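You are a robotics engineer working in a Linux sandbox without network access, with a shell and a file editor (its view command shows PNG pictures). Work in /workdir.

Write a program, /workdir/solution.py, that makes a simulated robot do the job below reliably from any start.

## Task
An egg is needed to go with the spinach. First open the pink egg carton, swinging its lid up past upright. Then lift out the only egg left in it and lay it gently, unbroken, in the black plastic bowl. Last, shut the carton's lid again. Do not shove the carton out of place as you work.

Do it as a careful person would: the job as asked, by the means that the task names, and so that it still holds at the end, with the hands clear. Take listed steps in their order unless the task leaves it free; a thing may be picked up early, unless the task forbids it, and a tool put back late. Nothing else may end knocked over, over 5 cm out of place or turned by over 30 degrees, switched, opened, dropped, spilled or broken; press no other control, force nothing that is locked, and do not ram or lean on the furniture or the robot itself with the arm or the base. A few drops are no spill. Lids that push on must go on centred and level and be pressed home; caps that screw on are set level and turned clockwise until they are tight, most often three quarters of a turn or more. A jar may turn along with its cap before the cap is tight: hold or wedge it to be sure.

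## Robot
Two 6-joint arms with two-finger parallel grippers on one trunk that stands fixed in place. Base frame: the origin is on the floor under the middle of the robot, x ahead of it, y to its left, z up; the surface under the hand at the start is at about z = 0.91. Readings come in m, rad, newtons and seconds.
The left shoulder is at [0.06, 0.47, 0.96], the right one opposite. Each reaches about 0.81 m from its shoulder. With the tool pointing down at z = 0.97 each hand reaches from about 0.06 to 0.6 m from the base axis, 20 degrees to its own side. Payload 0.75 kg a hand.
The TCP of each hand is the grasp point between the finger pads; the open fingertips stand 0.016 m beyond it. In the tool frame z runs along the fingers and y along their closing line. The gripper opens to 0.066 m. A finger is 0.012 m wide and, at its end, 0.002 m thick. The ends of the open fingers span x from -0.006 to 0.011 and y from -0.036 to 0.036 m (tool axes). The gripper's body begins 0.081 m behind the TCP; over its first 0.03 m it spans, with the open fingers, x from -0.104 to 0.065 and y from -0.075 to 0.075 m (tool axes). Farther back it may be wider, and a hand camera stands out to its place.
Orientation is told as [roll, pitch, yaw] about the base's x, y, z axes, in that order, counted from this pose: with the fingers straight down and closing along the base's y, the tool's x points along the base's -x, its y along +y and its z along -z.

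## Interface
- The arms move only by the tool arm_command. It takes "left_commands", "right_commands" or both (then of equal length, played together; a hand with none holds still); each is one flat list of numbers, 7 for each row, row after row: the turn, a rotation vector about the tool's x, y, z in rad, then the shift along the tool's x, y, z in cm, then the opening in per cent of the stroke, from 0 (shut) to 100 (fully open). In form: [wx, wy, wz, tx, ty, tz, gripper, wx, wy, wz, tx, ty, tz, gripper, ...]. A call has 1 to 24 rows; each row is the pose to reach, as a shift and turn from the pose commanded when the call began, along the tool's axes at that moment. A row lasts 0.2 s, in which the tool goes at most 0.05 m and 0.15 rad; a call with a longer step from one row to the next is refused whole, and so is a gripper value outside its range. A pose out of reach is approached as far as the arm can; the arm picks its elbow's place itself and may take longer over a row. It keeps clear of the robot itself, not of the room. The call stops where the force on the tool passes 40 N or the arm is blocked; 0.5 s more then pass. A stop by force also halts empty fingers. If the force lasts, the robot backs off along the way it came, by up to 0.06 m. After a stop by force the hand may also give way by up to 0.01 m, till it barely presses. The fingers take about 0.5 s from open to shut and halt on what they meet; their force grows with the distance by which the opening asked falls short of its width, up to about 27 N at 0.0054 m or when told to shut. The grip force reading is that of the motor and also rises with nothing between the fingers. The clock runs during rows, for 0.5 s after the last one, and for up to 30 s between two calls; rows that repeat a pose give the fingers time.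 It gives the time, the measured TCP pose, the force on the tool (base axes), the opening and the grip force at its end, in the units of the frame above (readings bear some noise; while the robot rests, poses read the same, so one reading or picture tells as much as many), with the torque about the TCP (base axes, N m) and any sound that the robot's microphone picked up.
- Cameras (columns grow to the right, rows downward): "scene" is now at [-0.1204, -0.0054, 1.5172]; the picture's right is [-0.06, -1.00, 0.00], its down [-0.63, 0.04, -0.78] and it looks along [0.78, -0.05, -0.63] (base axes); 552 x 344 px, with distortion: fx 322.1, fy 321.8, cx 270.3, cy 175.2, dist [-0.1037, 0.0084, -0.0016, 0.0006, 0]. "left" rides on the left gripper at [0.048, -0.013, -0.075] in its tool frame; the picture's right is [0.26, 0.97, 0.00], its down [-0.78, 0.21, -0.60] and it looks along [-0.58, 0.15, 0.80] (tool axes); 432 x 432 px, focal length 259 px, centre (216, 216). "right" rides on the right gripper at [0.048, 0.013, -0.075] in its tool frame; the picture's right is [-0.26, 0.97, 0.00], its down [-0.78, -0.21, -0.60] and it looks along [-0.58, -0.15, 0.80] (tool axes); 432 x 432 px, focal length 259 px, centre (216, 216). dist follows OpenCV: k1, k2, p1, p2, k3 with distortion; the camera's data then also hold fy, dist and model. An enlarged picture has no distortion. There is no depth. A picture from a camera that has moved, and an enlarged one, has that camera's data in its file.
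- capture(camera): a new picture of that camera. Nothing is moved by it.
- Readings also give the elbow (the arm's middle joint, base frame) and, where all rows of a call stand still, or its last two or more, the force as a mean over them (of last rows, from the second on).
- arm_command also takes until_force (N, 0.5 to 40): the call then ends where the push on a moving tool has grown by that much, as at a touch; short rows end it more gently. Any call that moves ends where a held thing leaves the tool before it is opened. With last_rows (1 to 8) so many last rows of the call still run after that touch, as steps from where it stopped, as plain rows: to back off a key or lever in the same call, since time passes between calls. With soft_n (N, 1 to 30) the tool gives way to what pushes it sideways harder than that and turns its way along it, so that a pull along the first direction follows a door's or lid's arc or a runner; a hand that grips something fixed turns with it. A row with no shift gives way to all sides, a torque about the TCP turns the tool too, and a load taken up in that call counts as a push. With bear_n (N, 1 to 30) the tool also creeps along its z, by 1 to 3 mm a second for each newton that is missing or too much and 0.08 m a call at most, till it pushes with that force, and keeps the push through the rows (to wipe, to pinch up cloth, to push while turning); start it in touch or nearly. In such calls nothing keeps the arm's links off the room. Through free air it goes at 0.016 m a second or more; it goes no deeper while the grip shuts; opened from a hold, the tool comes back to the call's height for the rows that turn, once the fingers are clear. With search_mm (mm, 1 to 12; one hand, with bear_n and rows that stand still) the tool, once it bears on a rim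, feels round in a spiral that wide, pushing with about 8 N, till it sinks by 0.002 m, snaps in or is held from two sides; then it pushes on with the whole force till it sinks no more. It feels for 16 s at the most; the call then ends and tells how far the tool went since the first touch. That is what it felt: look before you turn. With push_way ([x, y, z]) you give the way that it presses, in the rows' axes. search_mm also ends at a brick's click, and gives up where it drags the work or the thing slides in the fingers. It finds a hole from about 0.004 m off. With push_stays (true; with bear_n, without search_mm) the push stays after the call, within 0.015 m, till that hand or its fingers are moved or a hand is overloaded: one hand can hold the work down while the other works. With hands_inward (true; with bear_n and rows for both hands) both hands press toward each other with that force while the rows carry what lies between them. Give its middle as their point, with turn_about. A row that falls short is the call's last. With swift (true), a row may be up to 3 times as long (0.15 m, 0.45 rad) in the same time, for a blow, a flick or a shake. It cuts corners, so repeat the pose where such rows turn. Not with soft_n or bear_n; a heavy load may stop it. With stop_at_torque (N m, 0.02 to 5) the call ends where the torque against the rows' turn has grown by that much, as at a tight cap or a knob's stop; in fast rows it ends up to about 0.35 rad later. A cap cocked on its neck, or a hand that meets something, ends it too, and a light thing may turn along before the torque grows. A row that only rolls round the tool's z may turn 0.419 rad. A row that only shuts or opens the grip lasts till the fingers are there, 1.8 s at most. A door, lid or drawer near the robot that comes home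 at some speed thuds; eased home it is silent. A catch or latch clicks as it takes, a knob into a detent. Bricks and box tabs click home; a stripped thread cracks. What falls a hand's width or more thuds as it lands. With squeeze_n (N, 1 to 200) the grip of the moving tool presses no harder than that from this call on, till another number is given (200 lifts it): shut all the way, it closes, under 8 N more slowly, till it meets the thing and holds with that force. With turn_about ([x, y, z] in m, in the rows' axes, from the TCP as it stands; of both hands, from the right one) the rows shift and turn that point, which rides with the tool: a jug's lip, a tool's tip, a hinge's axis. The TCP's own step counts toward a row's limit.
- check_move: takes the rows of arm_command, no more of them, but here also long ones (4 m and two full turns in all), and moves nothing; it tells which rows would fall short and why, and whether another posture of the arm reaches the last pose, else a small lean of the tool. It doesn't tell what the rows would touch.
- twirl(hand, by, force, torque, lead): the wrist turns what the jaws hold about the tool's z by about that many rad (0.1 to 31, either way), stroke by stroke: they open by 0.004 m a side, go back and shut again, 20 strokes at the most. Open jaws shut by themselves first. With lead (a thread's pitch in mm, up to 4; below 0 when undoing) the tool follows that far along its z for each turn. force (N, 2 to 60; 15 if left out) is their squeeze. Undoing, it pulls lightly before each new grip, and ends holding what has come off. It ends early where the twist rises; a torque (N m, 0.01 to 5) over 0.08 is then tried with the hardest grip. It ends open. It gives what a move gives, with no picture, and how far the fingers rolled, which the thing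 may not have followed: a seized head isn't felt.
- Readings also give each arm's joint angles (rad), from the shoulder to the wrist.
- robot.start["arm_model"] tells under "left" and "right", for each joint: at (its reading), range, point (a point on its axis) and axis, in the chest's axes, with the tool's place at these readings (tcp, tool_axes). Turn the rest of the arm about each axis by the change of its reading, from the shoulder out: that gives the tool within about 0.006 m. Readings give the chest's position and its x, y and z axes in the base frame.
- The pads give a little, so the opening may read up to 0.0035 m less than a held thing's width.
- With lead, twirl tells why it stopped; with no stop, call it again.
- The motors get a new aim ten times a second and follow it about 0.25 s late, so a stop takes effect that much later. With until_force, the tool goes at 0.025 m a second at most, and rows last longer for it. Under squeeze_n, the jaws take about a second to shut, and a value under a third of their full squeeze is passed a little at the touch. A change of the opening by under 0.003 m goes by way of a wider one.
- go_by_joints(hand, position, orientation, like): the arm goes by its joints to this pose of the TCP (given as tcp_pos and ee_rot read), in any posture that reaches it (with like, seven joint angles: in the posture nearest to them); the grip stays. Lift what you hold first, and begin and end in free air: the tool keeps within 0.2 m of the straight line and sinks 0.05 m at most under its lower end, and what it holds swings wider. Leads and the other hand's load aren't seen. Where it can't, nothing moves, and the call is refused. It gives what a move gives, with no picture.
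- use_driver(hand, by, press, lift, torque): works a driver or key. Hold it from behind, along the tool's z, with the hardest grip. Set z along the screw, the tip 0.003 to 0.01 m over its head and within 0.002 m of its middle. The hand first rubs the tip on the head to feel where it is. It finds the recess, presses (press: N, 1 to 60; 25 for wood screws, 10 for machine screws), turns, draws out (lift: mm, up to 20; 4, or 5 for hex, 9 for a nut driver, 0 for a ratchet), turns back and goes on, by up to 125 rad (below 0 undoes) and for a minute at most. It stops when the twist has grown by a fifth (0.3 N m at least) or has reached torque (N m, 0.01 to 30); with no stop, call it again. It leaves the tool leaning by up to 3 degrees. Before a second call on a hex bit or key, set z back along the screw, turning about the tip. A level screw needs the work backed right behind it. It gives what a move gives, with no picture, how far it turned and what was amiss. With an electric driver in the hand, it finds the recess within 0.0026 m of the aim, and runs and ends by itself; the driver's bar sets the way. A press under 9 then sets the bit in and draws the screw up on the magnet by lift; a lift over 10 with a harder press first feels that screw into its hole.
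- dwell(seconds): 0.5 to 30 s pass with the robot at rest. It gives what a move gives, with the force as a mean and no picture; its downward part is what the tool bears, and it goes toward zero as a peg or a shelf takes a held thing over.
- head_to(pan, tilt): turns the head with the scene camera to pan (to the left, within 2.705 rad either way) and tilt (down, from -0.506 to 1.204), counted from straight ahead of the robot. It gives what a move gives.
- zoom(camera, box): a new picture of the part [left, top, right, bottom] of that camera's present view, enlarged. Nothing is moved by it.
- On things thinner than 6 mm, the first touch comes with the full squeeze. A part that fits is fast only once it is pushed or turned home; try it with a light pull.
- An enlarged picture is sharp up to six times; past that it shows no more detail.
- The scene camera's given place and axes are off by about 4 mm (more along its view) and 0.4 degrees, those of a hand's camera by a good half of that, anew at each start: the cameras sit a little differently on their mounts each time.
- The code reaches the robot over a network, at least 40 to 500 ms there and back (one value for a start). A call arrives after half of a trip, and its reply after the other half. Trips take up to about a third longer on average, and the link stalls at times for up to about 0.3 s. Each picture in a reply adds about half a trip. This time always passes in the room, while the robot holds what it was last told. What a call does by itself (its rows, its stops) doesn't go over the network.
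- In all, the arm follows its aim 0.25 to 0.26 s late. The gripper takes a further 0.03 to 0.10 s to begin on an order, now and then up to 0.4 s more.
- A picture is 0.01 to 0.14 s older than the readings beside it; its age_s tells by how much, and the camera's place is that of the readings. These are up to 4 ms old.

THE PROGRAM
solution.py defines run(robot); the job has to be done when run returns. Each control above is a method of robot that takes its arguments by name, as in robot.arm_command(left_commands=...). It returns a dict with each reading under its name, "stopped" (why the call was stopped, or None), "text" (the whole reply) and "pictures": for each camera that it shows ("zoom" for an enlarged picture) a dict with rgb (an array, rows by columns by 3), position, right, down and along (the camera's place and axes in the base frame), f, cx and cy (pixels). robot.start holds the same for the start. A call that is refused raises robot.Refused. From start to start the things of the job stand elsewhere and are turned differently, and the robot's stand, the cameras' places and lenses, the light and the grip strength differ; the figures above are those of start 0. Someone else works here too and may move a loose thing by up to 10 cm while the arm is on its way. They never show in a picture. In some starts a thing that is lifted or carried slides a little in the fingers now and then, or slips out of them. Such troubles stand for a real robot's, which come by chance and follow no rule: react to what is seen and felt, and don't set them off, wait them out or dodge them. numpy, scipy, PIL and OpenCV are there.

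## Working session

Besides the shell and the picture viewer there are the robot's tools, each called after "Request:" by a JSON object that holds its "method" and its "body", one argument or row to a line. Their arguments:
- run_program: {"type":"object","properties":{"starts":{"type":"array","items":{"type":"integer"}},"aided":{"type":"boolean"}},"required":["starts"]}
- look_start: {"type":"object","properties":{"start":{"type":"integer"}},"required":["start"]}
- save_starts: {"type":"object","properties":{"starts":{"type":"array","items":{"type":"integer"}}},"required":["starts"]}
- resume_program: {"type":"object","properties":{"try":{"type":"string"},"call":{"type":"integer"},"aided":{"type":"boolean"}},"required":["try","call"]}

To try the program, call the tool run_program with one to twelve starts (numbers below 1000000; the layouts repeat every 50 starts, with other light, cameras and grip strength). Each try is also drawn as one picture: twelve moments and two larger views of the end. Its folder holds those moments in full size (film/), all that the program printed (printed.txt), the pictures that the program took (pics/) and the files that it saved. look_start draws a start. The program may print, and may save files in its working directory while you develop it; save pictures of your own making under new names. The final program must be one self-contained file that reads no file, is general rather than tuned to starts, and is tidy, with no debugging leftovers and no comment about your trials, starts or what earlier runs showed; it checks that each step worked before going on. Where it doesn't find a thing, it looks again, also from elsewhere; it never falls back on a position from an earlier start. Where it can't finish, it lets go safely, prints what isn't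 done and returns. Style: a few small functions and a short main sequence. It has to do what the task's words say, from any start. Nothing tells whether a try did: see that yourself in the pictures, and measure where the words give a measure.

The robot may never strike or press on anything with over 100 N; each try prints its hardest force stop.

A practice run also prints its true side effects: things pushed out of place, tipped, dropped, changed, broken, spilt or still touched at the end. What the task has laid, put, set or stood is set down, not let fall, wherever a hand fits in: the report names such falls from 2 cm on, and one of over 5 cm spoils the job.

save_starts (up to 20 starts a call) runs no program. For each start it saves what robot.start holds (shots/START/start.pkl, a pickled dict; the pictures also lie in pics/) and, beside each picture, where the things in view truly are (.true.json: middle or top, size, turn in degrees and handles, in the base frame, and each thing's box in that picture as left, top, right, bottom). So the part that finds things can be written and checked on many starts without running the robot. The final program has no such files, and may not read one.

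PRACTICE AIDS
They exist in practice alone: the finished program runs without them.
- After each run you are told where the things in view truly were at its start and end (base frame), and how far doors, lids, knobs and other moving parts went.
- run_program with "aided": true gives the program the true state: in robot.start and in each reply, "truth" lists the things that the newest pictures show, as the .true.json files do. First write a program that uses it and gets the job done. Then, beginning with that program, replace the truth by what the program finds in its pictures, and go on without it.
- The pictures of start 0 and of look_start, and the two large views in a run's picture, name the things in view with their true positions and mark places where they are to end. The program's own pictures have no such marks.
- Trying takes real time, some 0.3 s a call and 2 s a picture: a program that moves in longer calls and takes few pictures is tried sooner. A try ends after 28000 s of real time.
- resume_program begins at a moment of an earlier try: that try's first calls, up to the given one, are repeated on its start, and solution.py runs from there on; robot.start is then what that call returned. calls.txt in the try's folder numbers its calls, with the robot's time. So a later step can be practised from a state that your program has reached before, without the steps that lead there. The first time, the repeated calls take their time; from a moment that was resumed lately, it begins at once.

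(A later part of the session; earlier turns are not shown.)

Request:
{"method": "run_program", "body": {
  "starts": [3,6,7,9,11,14],
  "aided": true
}}

```text
start 3: the program ran to its end; ended at 207 s after 109 calls; force stops 0; side effects: none; picture: runs/019_start3/film.png
truly, at the start (base frame, m): egg carton lid middle [0.453, -0.17, 0.979], turned to 6.8 degrees (shut 0.0, open 165.0); black plastic bowl middle [0.363, 0.105, 0.939], turned 101.0 degrees; egg carton middle [0.45, -0.17, 0.93], turned -90.0 degrees; spinach leaf middle [0.596, 0.322, 0.918], turned -69.0 degrees; salad tub lid middle [0.675, 0.298, 0.999], turned 11.0 degrees
truly, at the end (base frame, m): egg carton lid middle [0.445, -0.168, 0.973], turned to -0.0 degrees (shut 0.0, open 165.0); egg middle [0.368, 0.113, 0.934], turned -136.0 degrees; black plastic bowl middle [0.363, 0.105, 0.939], turned 101.0 degrees; spinach leaf middle [0.572, -0.517, 0.979], turned 10.0 degrees; spinach leaf middle [0.579, -0.531, 0.98], turned -169.0 degrees; spinach leaf middle [0.589, -0.49, 0.971], turned -47.0 degrees; spinach leaf middle [0.593, -0.48, 0.977], turned -42.0 degrees; spinach leaf middle [0.58, -0.562, 0.974], turned -140.0 degrees; spinach leaf middle [0.592, -0.574, 0.967], turned -154.0 degrees; spinach leaf middle [0.617, -0.459, 0.973], turned 107.0 degrees; spinach leaf middle [0.618, -0.465, 0.975], turned 104.0 degrees; spinach leaf middle [0.604, -0.59, 0.972], turned -126.0 degrees; spinach leaf middle [0.612, -0.586, 0.973], turned -133.0 degrees; spinach leaf middle [0.629, -0.514, 0.971], turned -22.0 degrees; spinach leaf middle [0.636, -0.547, 0.982], turned 121.0 degrees; spinach leaf middle [0.635, -0.55, 0.987], turned 29.0 degrees
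truly, parts that move: egg carton lid turns from 0 (shut) to 165 (open) degrees: 6.8 at the start, -0 to 109 on the way, -0 at the end; seasoning jar flip lid turns from 0 (shut) to 150 (open) degrees: -0 at the start, -0 to -0 on the way, -0 at the end
Done: the egg lies in the bowl and the carton is shut.

start 6: the program ran to its end; ended at 210 s after 108 calls; force stops 0; side effects: none; picture: runs/019_start6/film.png
truly, at the start (base frame, m): egg carton lid middle [0.503, -0.17, 0.979], turned to 6.8 degrees (shut 0.0, open 165.0); black plastic bowl middle [0.404, 0.124, 0.939], turned 136.0 degrees; egg carton middle [0.5, -0.17, 0.93], turned -90.0 degrees; spinach leaf middle [0.646, 0.322, 0.918], turned -69.0 degrees
truly, at the end (base frame, m): egg carton lid middle [0.495, -0.169, 0.973], turned to -0.0 degrees (shut 0.0, open 165.0); egg middle [0.405, 0.134, 0.934], turned -128.0 degrees; black plastic bowl middle [0.404, 0.124, 0.939], turned 136.0 degrees; spinach leaf middle [0.622, -0.517, 0.979], turned 10.0 degrees; spinach leaf middle [0.629, -0.531, 0.98], turned -169.0 degrees; spinach leaf middle [0.63, -0.562, 0.974], turned -140.0 degrees; spinach leaf middle [0.639, -0.49, 0.971], turned -47.0 degrees; spinach leaf middle [0.643, -0.48, 0.977], turned -42.0 degrees; spinach leaf middle [0.642, -0.574, 0.967], turned -154.0 degrees; spinach leaf middle [0.667, -0.459, 0.973], turned 107.0 degrees; spinach leaf middle [0.668, -0.465, 0.975], turned 104.0 degrees; spinach leaf middle [0.654, -0.59, 0.972], turned -126.0 degrees; spinach leaf middle [0.662, -0.586, 0.973], turned -133.0 degrees; spinach leaf middle [0.679, -0.514, 0.971], turned -22.0 degrees; spinach leaf middle [0.686, -0.547, 0.982], turned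 121.0 degrees; spinach leaf middle [0.685, -0.55, 0.987], turned 29.0 degrees
truly, parts that move: egg carton lid turns from 0 (shut) to 165 (open) degrees: 6.8 at the start, -0 to 107.1 on the way, -0 at the end; seasoning jar flip lid turns from 0 (shut) to 150 (open) degrees: -0 at the start, -0 to -0 on the way, -0 at the end
Done: the egg lies in the bowl and the carton is shut.

start 7: the program ran to its end; ended at 225 s after 112 calls; force stops 0; side effects: none; picture: runs/019_start7/film.png
truly, at the start (base frame, m): egg carton lid middle [0.503, -0.17, 0.979], turned to 6.8 degrees (shut 0.0, open 165.0); black plastic bowl middle [0.429, 0.169, 0.939], turned 138.0 degrees; egg carton middle [0.5, -0.17, 0.93], turned -90.0 degrees; spinach leaf middle [0.646, 0.322, 0.918], turned -69.0 degrees
truly, at the end (base frame, m): egg carton lid middle [0.496, -0.165, 0.973], turned to -0.0 degrees (shut 0.0, open 165.0); egg middle [0.432, 0.179, 0.934], turned -124.0 degrees; black plastic bowl middle [0.429, 0.169, 0.939], turned 138.0 degrees; spinach leaf middle [0.622, -0.517, 0.979], turned 10.0 degrees; spinach leaf middle [0.629, -0.531, 0.98], turned -169.0 degrees; spinach leaf middle [0.639, -0.49, 0.971], turned -47.0 degrees; spinach leaf middle [0.63, -0.562, 0.974], turned -140.0 degrees; spinach leaf middle [0.643, -0.48, 0.977], turned -42.0 degrees; spinach leaf middle [0.642, -0.574, 0.967], turned -154.0 degrees; spinach leaf middle [0.667, -0.459, 0.973], turned 107.0 degrees; spinach leaf middle [0.668, -0.465, 0.975], turned 104.0 degrees; spinach leaf middle [0.654, -0.59, 0.972], turned -126.0 degrees; spinach leaf middle [0.662, -0.586, 0.973], turned -133.0 degrees; spinach leaf middle [0.679, -0.514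, 0.971], turned -22.0 degrees; spinach leaf middle [0.686, -0.547, 0.982], turned 121.0 degrees; spinach leaf middle [0.685, -0.55, 0.987], turned 29.0 degrees
truly, parts that move: egg carton lid turns from 0 (shut) to 165 (open) degrees: 6.8 at the start, -0 to 109.1 on the way, -0 at the end; seasoning jar flip lid turns from 0 (shut) to 150 (open) degrees: -0 at the start, -0 to -0 on the way, -0 at the end
Done: the egg lies in the bowl and the carton is shut.

start 9: the program ran to its end; ended at 238 s after 113 calls; force stops 0; side effects: none; picture: runs/019_start9/film.png
truly, at the start (base frame, m): egg carton lid middle [0.503, -0.22, 0.979], turned to 6.8 degrees (shut 0.0, open 165.0); black plastic bowl middle [0.375, 0.136, 0.939], turned -11.0 degrees; egg carton middle [0.5, -0.22, 0.93], turned -90.0 degrees
truly, at the end (base frame, m): egg carton lid middle [0.495, -0.217, 0.973], turned to -0.0 degrees (shut 0.0, open 165.0); egg middle [0.378, 0.144, 0.934], turned -134.0 degrees; black plastic bowl middle [0.375, 0.136, 0.939], turned -11.0 degrees; spinach leaf middle [0.622, -0.567, 0.979], turned 10.0 degrees; spinach leaf middle [0.629, -0.58, 0.98], turned -169.0 degrees; spinach leaf middle [0.639, -0.54, 0.971], turned -47.0 degrees; spinach leaf middle [0.643, -0.529, 0.977], turned -42.0 degrees; spinach leaf middle [0.63, -0.612, 0.974], turned -140.0 degrees; egg carton middle [0.495, -0.217, 0.93], turned -89.0 degrees; spinach leaf middle [0.667, -0.508, 0.973], turned 107.0 degrees; spinach leaf middle [0.668, -0.515, 0.975], turned 104.0 degrees; spinach leaf middle [0.642, -0.624, 0.967], turned -154.0 degrees; spinach leaf middle [0.654, -0.64, 0.972], turned -126.0 degrees; spinach leaf middle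 [0.679, -0.564, 0.971], turned -22.0 degrees; spinach leaf middle [0.662, -0.636, 0.973], turned -133.0 degrees; spinach leaf middle [0.686, -0.597, 0.982], turned 121.0 degrees
truly, parts that move: egg carton lid turns from 0 (shut) to 165 (open) degrees: 6.8 at the start, -0 to 108.4 on the way, -0 at the end; seasoning jar flip lid turns from 0 (shut) to 150 (open) degrees: -0 at the start, -0 to -0 on the way, -0 at the end
Done: the egg lies in the bowl and the carton is shut.

start 11: the program ran to its end; ended at 246 s after 116 calls; force stops 0; side effects: none; picture: runs/019_start11/film.png
truly, at the start (base frame, m): egg carton lid middle [0.603, -0.17, 0.979], turned to 6.8 degrees (shut 0.0, open 165.0); black plastic bowl middle [0.49, 0.187, 0.939], turned -72.0 degrees; egg carton middle [0.6, -0.17, 0.93], turned -90.0 degrees
truly, at the end (base frame, m): egg carton lid middle [0.594, -0.168, 0.973], turned to -0.0 degrees (shut 0.0, open 165.0); egg middle [0.487, 0.191, 0.934], turned -97.0 degrees; black plastic bowl middle [0.49, 0.187, 0.939], turned -72.0 degrees
truly, parts that move: egg carton lid turns from 0 (shut) to 165 (open) degrees: 6.8 at the start, -0 to 108 on the way, -0 at the end; seasoning jar flip lid turns from 0 (shut) to 150 (open) degrees: -0 at the start, -0 to -0 on the way, -0 at the end
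Done: the egg lies in the bowl and the carton is shut.

start 14: the program ran to its end; ended at 269 s after 133 calls; force stops 0; side effects: none; picture: runs/019_start14/film.png
truly, at the start (base frame, m): egg carton lid middle [0.603, -0.17, 0.979], turned to 6.8 degrees (shut 0.0, open 165.0); black plastic bowl middle [0.488, 0.216, 0.939], turned 168.0 degrees; egg carton middle [0.6, -0.17, 0.93], turned -90.0 degrees
truly, at the end (base frame, m): egg carton lid middle [0.594, -0.167, 0.973], turned to -0.0 degrees (shut 0.0, open 165.0); egg middle [0.49, 0.22, 0.934], turned -97.0 degrees; black plastic bowl middle [0.488, 0.216, 0.939], turned 168.0 degrees
truly, parts that move: egg carton lid turns from 0 (shut) to 165 (open) degrees: 6.8 at the start, -0 to 110.7 on the way, -0 at the end; seasoning jar flip lid turns from 0 (shut) to 150 (open) degrees: -0 at the start, -0 to -0 on the way, -0 at the end
Trouble: cannot find the carton
Done: the egg lies in the bowl and the carton is shut.
```

```bash
cd /workdir && python3 dev/su.py 019
```

```text
019_start11 | ct open+0,+0 grip+2,+1 grip+2,+1 pinc-2,+0 turn-5,+2 pres-6,+2 | lid 105.0 108.0 55.8 -0.0 | gap 0.0391 0.0425 | F30 str0.559 | ease r0.31 r0.33 r0.47 l0.4 r0.21 r0.32 | c0.83 | e0.81 | b1.00 | fc0.77 fb0.79 fe1.10/0.23/0.72 | lay 0.936@106
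019_start14 | ct open+1,+0 grip+2,+1 grip+4,+2 pinc-1,+2 turn-6,+4 pres-6,+3 | lid 105.2 110.7 62.5 -0.0 | gap 0.039 0.0421 | F28 str0.558 | ease r0.31 r0.3 r0.51 l0.54 r0.2 r0.31 | c0.68 | e0.76 | b1.00 | fc0.50 fb0.71 fe1.10/0.23/0.64 | lay 0.933@107
019_start3 | ct open+0,+0 grip+1,+1 grip+1,+1 pinc-1,+0 turn-5,+1 pres-5,+2 | lid 105.8 109.0 59.8 -0.0 | gap 0.0409 0.0407 | F22 str0.515 | ease r0.37 r0.61 r0.48 l0.75 r0.36 r0.48 | c0.68 | e0.63 | b1.00 | fc0.85 fb0.60 fe1.10/0.20/0.90 | lay 0.934@110
019_start6 | ct open+0,+0 grip+1,+0 grip+1,+0 pinc-2,+0 turn-5,+1 pres-5,+1 | lid 104.0 107.1 58.4 -0.0 | gap 0.0408 0.0398 | F24 str0.527 | ease r0.34 r0.41 r0.52 l0.7 r0.27 r0.36 | c0.79 | e0.81 | b1.00 | fc0.80 fb0.70 fe1.10/0.36/0.73 | lay 0.934@106
019_start7 | ct open+1,+0 grip+1,+0 grip+1,+1 pinc-3,+1 turn-5,+4 pres-4,+5 | lid 104.4 109.1 64.0 -0.0 | gap 0.0407 0.0415 | F20 str0.533 | ease r0.3 r0.34 r0.55 l0.77 r0.29 r0.37 | c0.76 | e0.74 | b0.99 | fc0.78 fb0.72 fe1.10/0.25/0.87 | lay 0.935@110
019_start9 | ct open+0,+0 grip+1,+1 grip+0,+2 pinc-3,+2 turn-6,+4 pres-6,+3 | lid 104.4 108.4 62.7 -0.0 | gap 0.0405 0.0414 | F18 str0.501 | ease r0.37 r0.65 r0.56 l0.8 r0.34 r0.28 | c0.85 | e0.79 | b0.97 | fc0.76 fb0.76 fe1.10/0.21/0.87 | lay 0.934@111
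```

```bash
cd /workdir && ls && wc -l src/* && cat build.sh && grep -n 'find carton' runs/019_start14/log.txt
```

```text
build.sh
dev
pics
runs
shots
solution.py
src
start0
   70 src/a_geo.py
  176 src/b_arm.py
  181 src/c_vis.py
   63 src/d_model.py
   70 src/e_hand.py
  171 src/f_scene.py
  328 src/g_job.py
 1059 total
#!/bin/bash
cd /workdir
cat src/a_geo.py src/b_arm.py src/c_vis.py src/d_model.py src/e_hand.py src/f_scene.py src/g_job.py > /tmp/all.py
if [ "$1" = final ]; then grep -v '#D$' /tmp/all.py > solution.py; else cat /tmp/all.py dev/devhooks.py $1 > solution.py; fi
python3 -m pyflakes solution.py 2>/dev/null; python3 -c "import solution"; wc -l solution.py
1:  [0] find carton sh 0.87 [ 0.6175 -0.1645] [0.2 6.4] 0.0129
17:  [4] find carton sh 0.84 [ 0.6183 -0.1641] [  0.4 106.5] 0.0000
18:  [5] find carton sh 0.87 [ 0.618  -0.1644] [  0.5 107.3] -0.0001
64:  [14] find carton sh 0.82 [ 0.6207 -0.1626] [  0.  108.1] -0.0001
68:  [18] find carton sh 0.83 [ 0.6206 -0.1626] [ -0.  108.5] -0.0001
83:  [21] find carton sh 0.51 [ 0.6095 -0.1612] [ 0.3 77.5] -0.0042
84:  [22] find carton sh 0.52 [ 0.6075 -0.1623] [ 0.4 29.5] -0.0074
85:  [23] find carton sh 0.50 [ 0.6103 -0.1613] [ 0.7 29.4] -0.0030
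86:  [24] find carton sh 0.51 [ 0.6434 -0.1605] [ 0.3 51.1] -0.0036
87:  [25] find carton sh 0.52 [ 0.6388 -0.1611] [ 0.4 51.6] -0.0042
89:  [26] find carton sh 0.76 [ 0.6106 -0.1606] [ 0.6 62.9] -0.0003
98:  [28] find carton sh 0.83 [ 0.6115 -0.1614] [ 0.1 -0.6] 0.0001
```

```bash
cd /workdir && cat src/a_geo.py src/b_arm.py src/c_vis.py
```

```text
"""Open the egg carton, lay its egg in the black bowl and shut the carton again.

The arms read their poses some degrees wrong, so every close move is aimed by fitting a
model of the thing to the hand camera's picture; each fit also teaches the arm its error.
"""
import itertools

import cv2
import numpy as np
from scipy.ndimage import gaussian_filter, map_coordinates
from scipy.spatial.transform import Rotation

TABLE = 0.91
UP = np.array([0.0, 0.0, 1.0])
deg = np.radians
norm = np.linalg.norm


class Trouble(Exception):
    """A step that could not be done."""


# ---------------------------------------------------------------- poses

def spin(vector):
    return Rotation.from_rotvec(vector).as_matrix()


def pose(position=(0, 0, 0), axes=np.eye(3)):
    T = np.eye(4)
    T[:3, :3], T[:3, 3] = axes, position
    return T


def place(T, points):
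    return np.asarray(points) @ T[:3, :3].T + T[:3, 3]


def nudged(T, twist):
    """T turned about its own origin by twist[:3] and shifted by twist[3:] (base axes)."""
    return pose(T[:3, 3] + twist[3:6], spin(twist[:3]) @ T[:3, :3])


def shifted(T, shift):
    return pose(T[:3, 3] + shift, T[:3, :3])


def twist_to(A, B):
    return np.r_[Rotation.from_matrix(B[:3, :3] @ A[:3, :3].T).as_rotvec(), B[:3, 3] - A[:3, 3]]


def tool_axes(heading, tilt, roll=0.0):
    """Fingers tilted from straight down towards a heading, then rolled about themselves."""
    return spin(heading * UP) @ spin([0, -tilt, 0]) @ np.diag([-1.0, 1.0, -1.0]) @ spin(roll * UP)


def grid(*spans, steps=13):
    """Evenly spaced offsets of up to each span either way."""
    return np.array(list(itertools.product(*[np.linspace(-span, span, steps if span else 1) for span in spans])))


def box(low, high):
    return np.array(list(itertools.product(*zip(low, high))))


def tool_at(point, axes, offset):
    """The tool pose that brings the point `offset` of the tool to `point`."""
    return pose(point - axes @ offset, axes)


# ---------------------------------------------------------------- arms

JOINTS = [0, 1, 3, 4, 5, 6]
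STICTION = np.array([0.004, 0.013, 0.012, 0.007, 0.006, 0.004])   # rad that a joint trails its aim, at a guess
ZERO_ERROR = deg([1.0, 1.5, 1.5, 3.0, 3.0, 2.0])                  # spread of a joint's zero
FLEX_ERROR = deg([0.2, 0.3, 0.4, 0.6, 0.6, 0.5])                  # ... and of its change with posture
AGEING = np.diag([0.002] * 3 + [0.0006] * 3) ** 2                 # doubt that each newer sighting adds
PARKED = np.array([0.0, -0.35, 1.55, 0.0, 1.9, 0.0])
STROKE = 0.066

# A finger's corners in tool axes, y counted outward from the jaws' gap.
FINGER = np.array([[8.2, 0, 16.6], [-1.8, 0, 16.7], [1.7, 2, -1.2], [-27, 6.9, -55], [19, 7.1, -42],
                   [11, 6.8, -48], [-17.8, 7, -58], [9.1, 3.7, 12], [16.7, 19.3, -25],
                   [25, 32, -58], [-29, 32, -58]]) / 1000
FINGER_EDGES = np.array([[0, 1], [1, 3], [0, 4], [2, 5], [2, 6], [7, 8]])


def fingers(gap):
    return [(FINGER + [0, gap / 2, 0]) * [1, side, 1] for side in (-1, 1)]


class Arm:
    """One arm, moved by true tool poses: it allows for joint friction and its learnt error."""

    def __init__(self, robot, side):
        self.robot, self.side = robot, side
        model = robot.start["arm_model"][side]
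        chest = np.array(robot.start["chest position"])
        self.zero, self.limits, self.axes, self.pivots = (
            np.array(model[key], float)[JOINTS] for key in ("at", "range", "axis", "point"))
        self.pivots += chest
        self.axes /= norm(self.axes, axis=1)[:, None]
        self.rest = pose(model["tcp"] + chest, Rotation.from_matrix(np.transpose(model["tool_axes"])).as_matrix())
        self.shoulder = self.pivots[1]
        self.sign = np.sign(self.shoulder[1])
        self.sightings, self.weights = [], []
        self.mount = None
        self.opening = 100.0
        self.take(robot.start)
        self.aim = self.q.copy()
        self.trail = np.array([-STICTION, STICTION])       # as learnt, turning either way

    def take(self, reply):
        self.q = np.array(reply[self.side + "_joint angles"])[JOINTS]
        self.gap = reply[self.side + "_finger_gap"]
        self.reply = reply

    def chain(self, q):
        """The tool pose as the motors read it, its Jacobian, and the joints' places."""
        R, t, axes, pivots = np.eye(3), np.zeros(3), [], []
        for turn, axis, pivot in zip(spin(self.axes * (q - self.zero)[:, None]), self.axes, self.pivots):
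            axes.append(R @ axis)
            pivots.append(R @ pivot + t)
            R, t = R @ turn, t + R @ (pivot - turn @ pivot)
        T = pose(t, R) @ self.rest
        return T, np.hstack([axes, np.cross(axes, T[:3, 3] - pivots)]).T, np.array(pivots)

    def solids(self):
        """Roomy convex stand-ins for the links and the hand."""
        joints, cube = self.chain(self.q)[2], box([-0.04] * 3, [0.04] * 3)
        hand = [box([-0.11, -0.085, -0.13], [0.07, 0.085, -0.06]), box([-0.05, -0.05, -0.23], [0.05, 0.05, -0.1])]
        return ([np.vstack([cube + joints[a], cube + joints[b]]) for a, b in ((1, 2), (2, 4))]
                + [place(self.true(), part) for part in hand + fingers(self.gap)])

    @staticmethod
    def kinship(q1, J1, q2, J2):
        """Covariance of the tool's errors in two postures."""
        near = np.exp(-np.sum((q1 - q2) ** 2) / 0.7)
        return J1 * (ZERO_ERROR ** 2 + FLEX_ERROR ** 2 * near) @ J2.T + np.diag([0, 0, 0, 1, 1, 0.2]) * 0.005 ** 2

    def true(self, q=None):
        q = self.q if q is None else q
        T, J, _ = self.chain(q)
        error = sum((self.kinship(q, J, *seen[:2]) @ w for seen, w in zip(self.sightings, self.weights)), np.zeros(6))
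        return nudged(T, error)

    def learn(self, T, covariance):
        """Note that the tool truly is at T now."""
        read, J, _ = self.chain(self.q)
        sightings = self.sightings[-15:] + [(self.q, J, twist_to(read, T), covariance)]
        self.sightings = [(*seen, noise + AGEING) for *seen, noise in sightings]
        K = np.block([[self.kinship(*a[:2], *b[:2]) + (a[3] if a is b else 0) for b in self.sightings]
                      for a in self.sightings])
        self.weights = np.linalg.solve(K, np.concatenate([s[2] for s in self.sightings])).reshape(-1, 6)

    def solve(self, T, q=PARKED):
        """Joint readings, near q, at which the tool truly is at T; None if there are none."""
        scale = np.array([0.2, 0.2, 0.2, 1, 1, 1])
        for _ in range(40):
            miss = twist_to(self.true(q), T) * scale
            if norm(miss) < 1e-4:
                return q
            J = self.chain(q)[1] * scale[:, None]
            step = np.linalg.solve(J.T @ J + (1e-6 + 0.05 * miss @ miss) * np.eye(6), J.T @ miss)
            q = np.clip(q + step * min(1, 0.5 / norm(step)), *self.limits.T)
        return None

    def ease(self, *targets):
        """How far all these poses keep from full stretch, a straight wrist and the joints' stops; below 0: too near."""
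        q, margins = PARKED, []
        for target in targets:
            q = self.solve(target, q)
            if q is None:
                return -1.0
            stretch = norm(self.chain(q)[2][4] - self.shoulder)
            margins += [(0.59 - stretch) * 10, q[4] - 0.25, np.abs(q[:, None] - self.limits).min() - 0.05]
        return min(margins)

    def send(self, aims, opening=None, **options):
        """Play joint aims as rows of arm_command."""
        self.opening = self.opening if opening is None else opening
        for first in range(0, len(aims), 24):
            back, rows = np.linalg.inv(self.chain(self.aim)[0]), []
            for self.aim in aims[first:first + 24]:
                step = twist_to(np.eye(4), back @ self.chain(self.aim)[0])
                rows += [*step[:3], *100 * step[3:], self.opening]
            self.take(self.robot.arm_command(**{self.side + "_commands": [float(x) for x in rows]}, **options))
            if self.reply["stopped"]:
                self.aim = self.q.copy()
                raise Trouble(f"the {self.side} arm was stopped: {self.reply['stopped']}")

    def steps(self, start, end, speed):
        gone = twist_to(self.chain(start)[0], self.chain(end)[0])
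        rows = int(max(norm(gone[3:]) / speed, norm(gone[:3]) / 0.1, np.abs(end - start).max() / 0.12)) + 1
        return list(np.linspace(start, end, rows + 1)[1:])

    def follow(self, postures, speed, learning=0.6):
        """Pass through postures at `speed` metres a row, each joint's aim leading it by as much as it trails."""
        aims, q, lead, ways = [self.aim], self.q, self.aim - self.q, np.zeros((2, 6))
        for goal in postures:
            push = np.clip(np.array([q - goal, goal - q]) / 0.003, 0, 1)
            lead = lead + np.sum(push * (self.trail - lead), 0)
            ways = push + ways * (1 - push.sum(0))
            if np.abs(q + lead - aims[-1]).max() > 0.006:
                aims += self.steps(aims[-1], q + lead, 0.04)
            aims += self.steps(aims[-1], goal + lead, speed)
            q = goal
        self.send(aims[1:] + aims[-1:])
        trails(self, ways)  #D
        self.trail = np.clip(self.trail + learning * ways * (self.aim - self.q - self.trail), -4 * STICTION, 4 * STICTION)

    def line(self, targets):
        """Postures along straight lines through tool poses."""
        q, T, postures = self.q, self.true(), []
        for target in targets:
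            way = twist_to(T, target)
            n = int(max(norm(way[3:]) / 0.02, norm(way[:3]) / 0.09)) + 1
            for k in range(1, n + 1):
                q = self.solve(nudged(T, way * k / n), q)
                if q is None:
                    raise Trouble(f"the {self.side} arm cannot reach {target[:3, 3].round(2)}")
                postures.append(q)
            T = target
        return postures

    def go(self, *targets, speed=0.025, within=None):
        """Move straight through true tool poses; with `within`, creep on until the last is met that closely."""
        for _ in range(8):
            self.follow(self.line(targets), speed)
            targets = targets[-1:]
            moved(self, targets[0], within)  #D
            if within is None or norm(self.true()[:3, 3] - targets[0][:3, 3]) < within:
                return

    def swing(self, goal):
        """Move through free air to a posture, joint by joint."""
        if goal is None:
            raise Trouble(f"the {self.side} arm cannot get there")
        steps = int(np.abs(goal - self.q).max() / 0.06)
        if steps:
            self.follow(list(np.linspace(self.q, goal, steps + 2)[1:]), 0.04, learning=0)

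    def grip(self, opening, rows=3, **options):
        self.send([self.aim] * rows, opening, **options)


# ---------------------------------------------------------------- pictures

FAINT = 0.02        # the least step in a map that counts as an edge


class View:
    """A picture with its camera; `at` is the camera's pose (x right, y down, z along)."""

    def __init__(self, picture):
        self.rgb = picture["rgb"].astype(np.float32)
        self.size = self.rgb.shape[:2]
        self.at = pose(picture["position"], Rotation.from_matrix(
            np.transpose([picture[key] for key in ("right", "down", "along")])).as_matrix())
        self.focal = np.array([picture["f"], picture.get("fy", picture["f"])])
        self.centre = np.array([picture["cx"], picture["cy"]])
        self.dist = np.array(picture.get("dist", np.zeros(5)), float)
        self.hidden = np.zeros(self.size, bool)
        r, g, b = np.moveaxis(self.rgb, 2, 0)
        rose = np.minimum(r, b) - g
        red, bright = gaussian_filter(r - g, 0.7) / (gaussian_filter(r, 0.7) + 25), gaussian_filter(g, 0.6)
        self.maps = {
            "pink": gaussian_filter(rose, 0.7) / (gaussian_filter(np.maximum(r, b), 0.7) + 25),
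            "rose": gaussian_filter(rose, 0.5) / 200,
            "light": gaussian_filter(self.rgb.mean(2), 0.5) / 500,
            "white": bright / 500 - np.abs(red),
            "black": -0.04 * np.log(bright + 10) - red}

    def depth(self, points):
        return (points - self.at[:3, 3]) @ self.at[:3, 2]

    def project(self, points):
        local = (np.atleast_2d(points) - self.at[:3, 3]) @ self.at[:3, :3]
        flat = local[:, :2] / np.maximum(local[:, 2:], 0.005)
        r2 = np.minimum(np.sum(flat ** 2, 1, keepdims=True), 2)
        return flat * (1 + self.dist[0] * r2 + self.dist[1] * r2 ** 2) * self.focal + self.centre

    def on_level(self, pixels, z):
        """Where the rays through pixels meet the level plane at height z."""
        flat = bent = (np.atleast_2d(pixels) - self.centre) / self.focal
        for _ in range(6):
            r2 = np.sum(flat ** 2, 1, keepdims=True)
            flat = bent / (1 + self.dist[0] * r2 + self.dist[1] * r2 ** 2)
        rays = np.c_[flat, np.ones(len(flat))] @ self.at[:3, :3].T
        return self.at[:3, 3] + rays * ((z - self.at[2, 3]) / np.minimum(rays[:, 2:], -1e-3))

    def front_part(self, points):
        """The corners of a convex solid's part in front of the camera, as weightings of its own corners."""
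        depth, unit = self.depth(points) - 0.01, np.eye(len(points))
        i, j = (index.ravel() for index in np.meshgrid(np.flatnonzero(depth > 0), np.flatnonzero(depth <= 0)))
        share = (depth[i] / (depth[i] - depth[j]))[:, None]
        return np.vstack([unit[depth > 0], unit[i] * (1 - share) + unit[j] * share])

    def cover(self, solids, grow=0, pad=0):
        """Mask of the convex solids."""
        mask = np.zeros(np.add(self.size, 2 * pad), np.uint8)
        for points in solids:
            if self.depth(points).max() > 0.01:
                corners = np.round((self.project(self.front_part(points) @ points) + pad - 0.5) * 8).astype(np.int32)
                cv2.fillConvexPoly(mask, cv2.convexHull(corners), 1, shift=3)
        return cv2.dilate(mask, disc(grow)) > 0

    def sample(self, image, pixels):
        return map_coordinates(image, [pixels[..., 1] - 0.5, pixels[..., 0] - 0.5], order=1, mode="nearest")

    def shows(self, pixels):
        x, y = np.clip(pixels.astype(int), 0, np.subtract(self.size[::-1], 1)).T
        return (np.minimum(x, y) > 2) & (x < self.size[1] - 3) & (y < self.size[0] - 3) & ~self.hidden[y, x]


def disc(radius):
    return cv2.getStructuringElement(cv2.MORPH_ELLIPSE, (2 * radius + 1,) * 2)


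def outline(view, solids, marks):
    """Points along the solids' joint outline and round the flat marks that face the camera.

    Gives each point as a weighting of the model's corners, its normal in the picture
    (from the bright side to the dark) and the name of the map in which its edge shows.
    """
    covered, count = view.cover(solids).astype(np.uint8), len(corners_of((solids, marks)))
    blends, normals, kinds, first = [np.zeros((0, count))], [np.zeros((0, 2))], [], 0
    for points, kind in [(points, None) for points in solids] + marks:
        loop, before, first = view.front_part(points), first, first + len(points)
        face, ray = np.cross(points[1] - points[0], points[2] - points[1]), view.at[:3, 3] - points[0]
        if len(loop) == 0 or (kind and face @ ray < 0.25 * norm(face) * norm(ray)):
            continue
        loop = loop[cv2.convexHull(view.project(loop @ points).astype(np.float32), returnPoints=False)[:, 0]]
        pixels, depth = view.project(loop @ points), view.depth(loop @ points)
        side = np.roll(pixels, -1, 0) - pixels
        length = norm(side, axis=1) + 1e-9
        run = np.r_[0, np.cumsum(length)]
        along = np.arange(0, run[-1], 2.0 if kind else 4.0)
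        k = np.searchsorted(run, along, "right") - 1
        share = (along - run[k]) / length[k]
        spot, normal = pixels[k] + side[k] * share[:, None], side[k, ::-1] * [1, -1] / length[k, None]
        normal *= np.sign(np.sum(normal * (spot - pixels.mean(0)), 1))[:, None]
        keep = view.shows(spot) & (np.abs(share - 0.5) < 0.35 if kind else view.sample(covered, spot + 2 * normal) == 0)
        k, following, share = k[keep], (k[keep] + 1) % len(loop), share[keep]
        share = (share * depth[k] / (share * depth[k] + (1 - share) * depth[following]))[:, None]
        blends.append(np.pad(loop[k] * (1 - share) + loop[following] * share, ((0, 0), (before, count - first))))
        normals.append(normal[keep] * (-1 if kind else 1))
        kinds += [kind] * len(k)
    return np.vstack(blends), np.vstack(normals), np.array(kinds, object)


def corners_of(model):
    return np.vstack(model[0] + [points for points, _ in model[1]])


def nearest_edges(view, spots, normals, kinds, rim, reach):
    """How far along its normal each spot's edge lies, and how strong that is."""
    steps = np.arange(-reach - 1, reach + 1.01, 0.5)
    probes = spots[:, None] + steps[:, None] * normals[:, None]
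    values = np.zeros(probes.shape[:2])
    for kind in set(kinds):
        values[kinds == kind] = view.sample(view.maps[kind or rim], probes[kinds == kind])
    drop, steps = values[:, :-4] - values[:, 4:], steps[2:-2]
    peak = np.argmax(drop * (1 - 0.3 * (steps / reach) ** 2), 1)
    strength = drop[np.arange(len(drop)), peak]
    weight = np.clip(drop - 0.6 * strength[:, None], 0, None) * (np.abs(steps - steps[peak, None]) <= 2)
    return weight @ steps / (weight.sum(1) + 1e-9), strength


def fit(view, model, expected, spread, rims, reaches, start=None):
    """Fit model(x) -> (solids, marks) to the picture's edges; x is held to `expected` by its spread.

    Gives x, its covariance, and the share of the outline that lies on an edge.
    """
    x, prior = np.array(expected if start is None else start, float), np.diag(1 / np.square(spread))
    for reach in reaches:
        shape = model(x)
        blend, normals, kinds = outline(view, *shape)
        if len(blend) < 12:
            return x, np.linalg.inv(prior), 0.0
        spots = view.project(blend @ corners_of(shape))
        miss, strength = nearest_edges(view, spots, normals, kinds, rims[reach <= 2], reach)
        J = np.transpose([np.sum((view.project(blend @ corners_of(model(x + d))) - spots) * normals, 1) / 1e-4
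                          for d in 1e-4 * np.eye(len(x))])
        weight = 0.15 * (strength > FAINT) / (1 + (miss / max(0.8, reach / 3)) ** 2)
        information = J.T * weight @ J + prior
        x += np.linalg.solve(information, J.T @ (weight * miss) - prior @ (x - expected))
    return x, np.linalg.inv(information), np.mean((strength > FAINT) & (np.abs(miss) < 1.2))


def edging(view, solids, most):
    """Pixels in a band along the solids' outline, and which of them lie inside."""
    pad = 80
    inside = view.cover(solids, pad=pad)
    width = int(np.clip(np.sqrt(inside.sum()) / 8, 3, 12))
    band = view.cover(solids, grow=width, pad=pad) & (cv2.erode(inside.astype(np.uint8), disc(width)) == 0)
    rows, columns = (index[::band.sum() // most + 1] for index in np.nonzero(band))
    return np.c_[columns, rows] + 0.5 - pad, inside[rows, columns]


def contrast(view, kind, pixels, inside):
    """For each row of pixels, by how much those inside stand out in a map."""
    x, y = np.moveaxis(np.clip(pixels + 1, 0, np.add(view.size[::-1], 1)).astype(int), -1, 0)
    seen, values = np.pad(~view.hidden, 1)[y, x], np.pad(view.maps[kind], 1)[y, x]
    (inner, n), (outer, m) = (((values * seen) @ part, seen @ part) for part in (1.0 * inside, 1.0 - inside))
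    return (inner / (n + 1) - outer / (m + 1)) * np.sqrt(n * m) / len(inside) * 2


def best_shift(view, solids, kind, shifts):
    """Of these shifts over the table, the one at which the solids stand out best, and by how much."""
    pixels, inside = edging(view, solids, 250)
    spots = view.on_level(pixels, np.vstack(solids)[:, 2].mean()) + shifts[:, None]
    scores = contrast(view, kind, view.project(spots.reshape(-1, 3)).reshape(len(shifts), -1, 2), inside)
    return shifts[scores.argmax()], scores.max()


def best_swing(view, solids, kind, limit):
    """The turn about the camera, up to `limit` about each axis, at which the solids stand out best."""
    pixels, inside = edging(view, solids, 700)
    rays, best = np.c_[(pixels - view.centre) / view.focal, np.ones(len(pixels))], np.zeros(3)
    for span in (limit, limit / 5):
        trials = best + grid(span, span, span)
        turned = rays @ spin(trials).transpose(0, 2, 1)
        best = trials[contrast(view, kind, turned[..., :2] / turned[..., 2:] * view.focal + view.centre, inside).argmax()]
    return view.at[:3, :3] @ best
```

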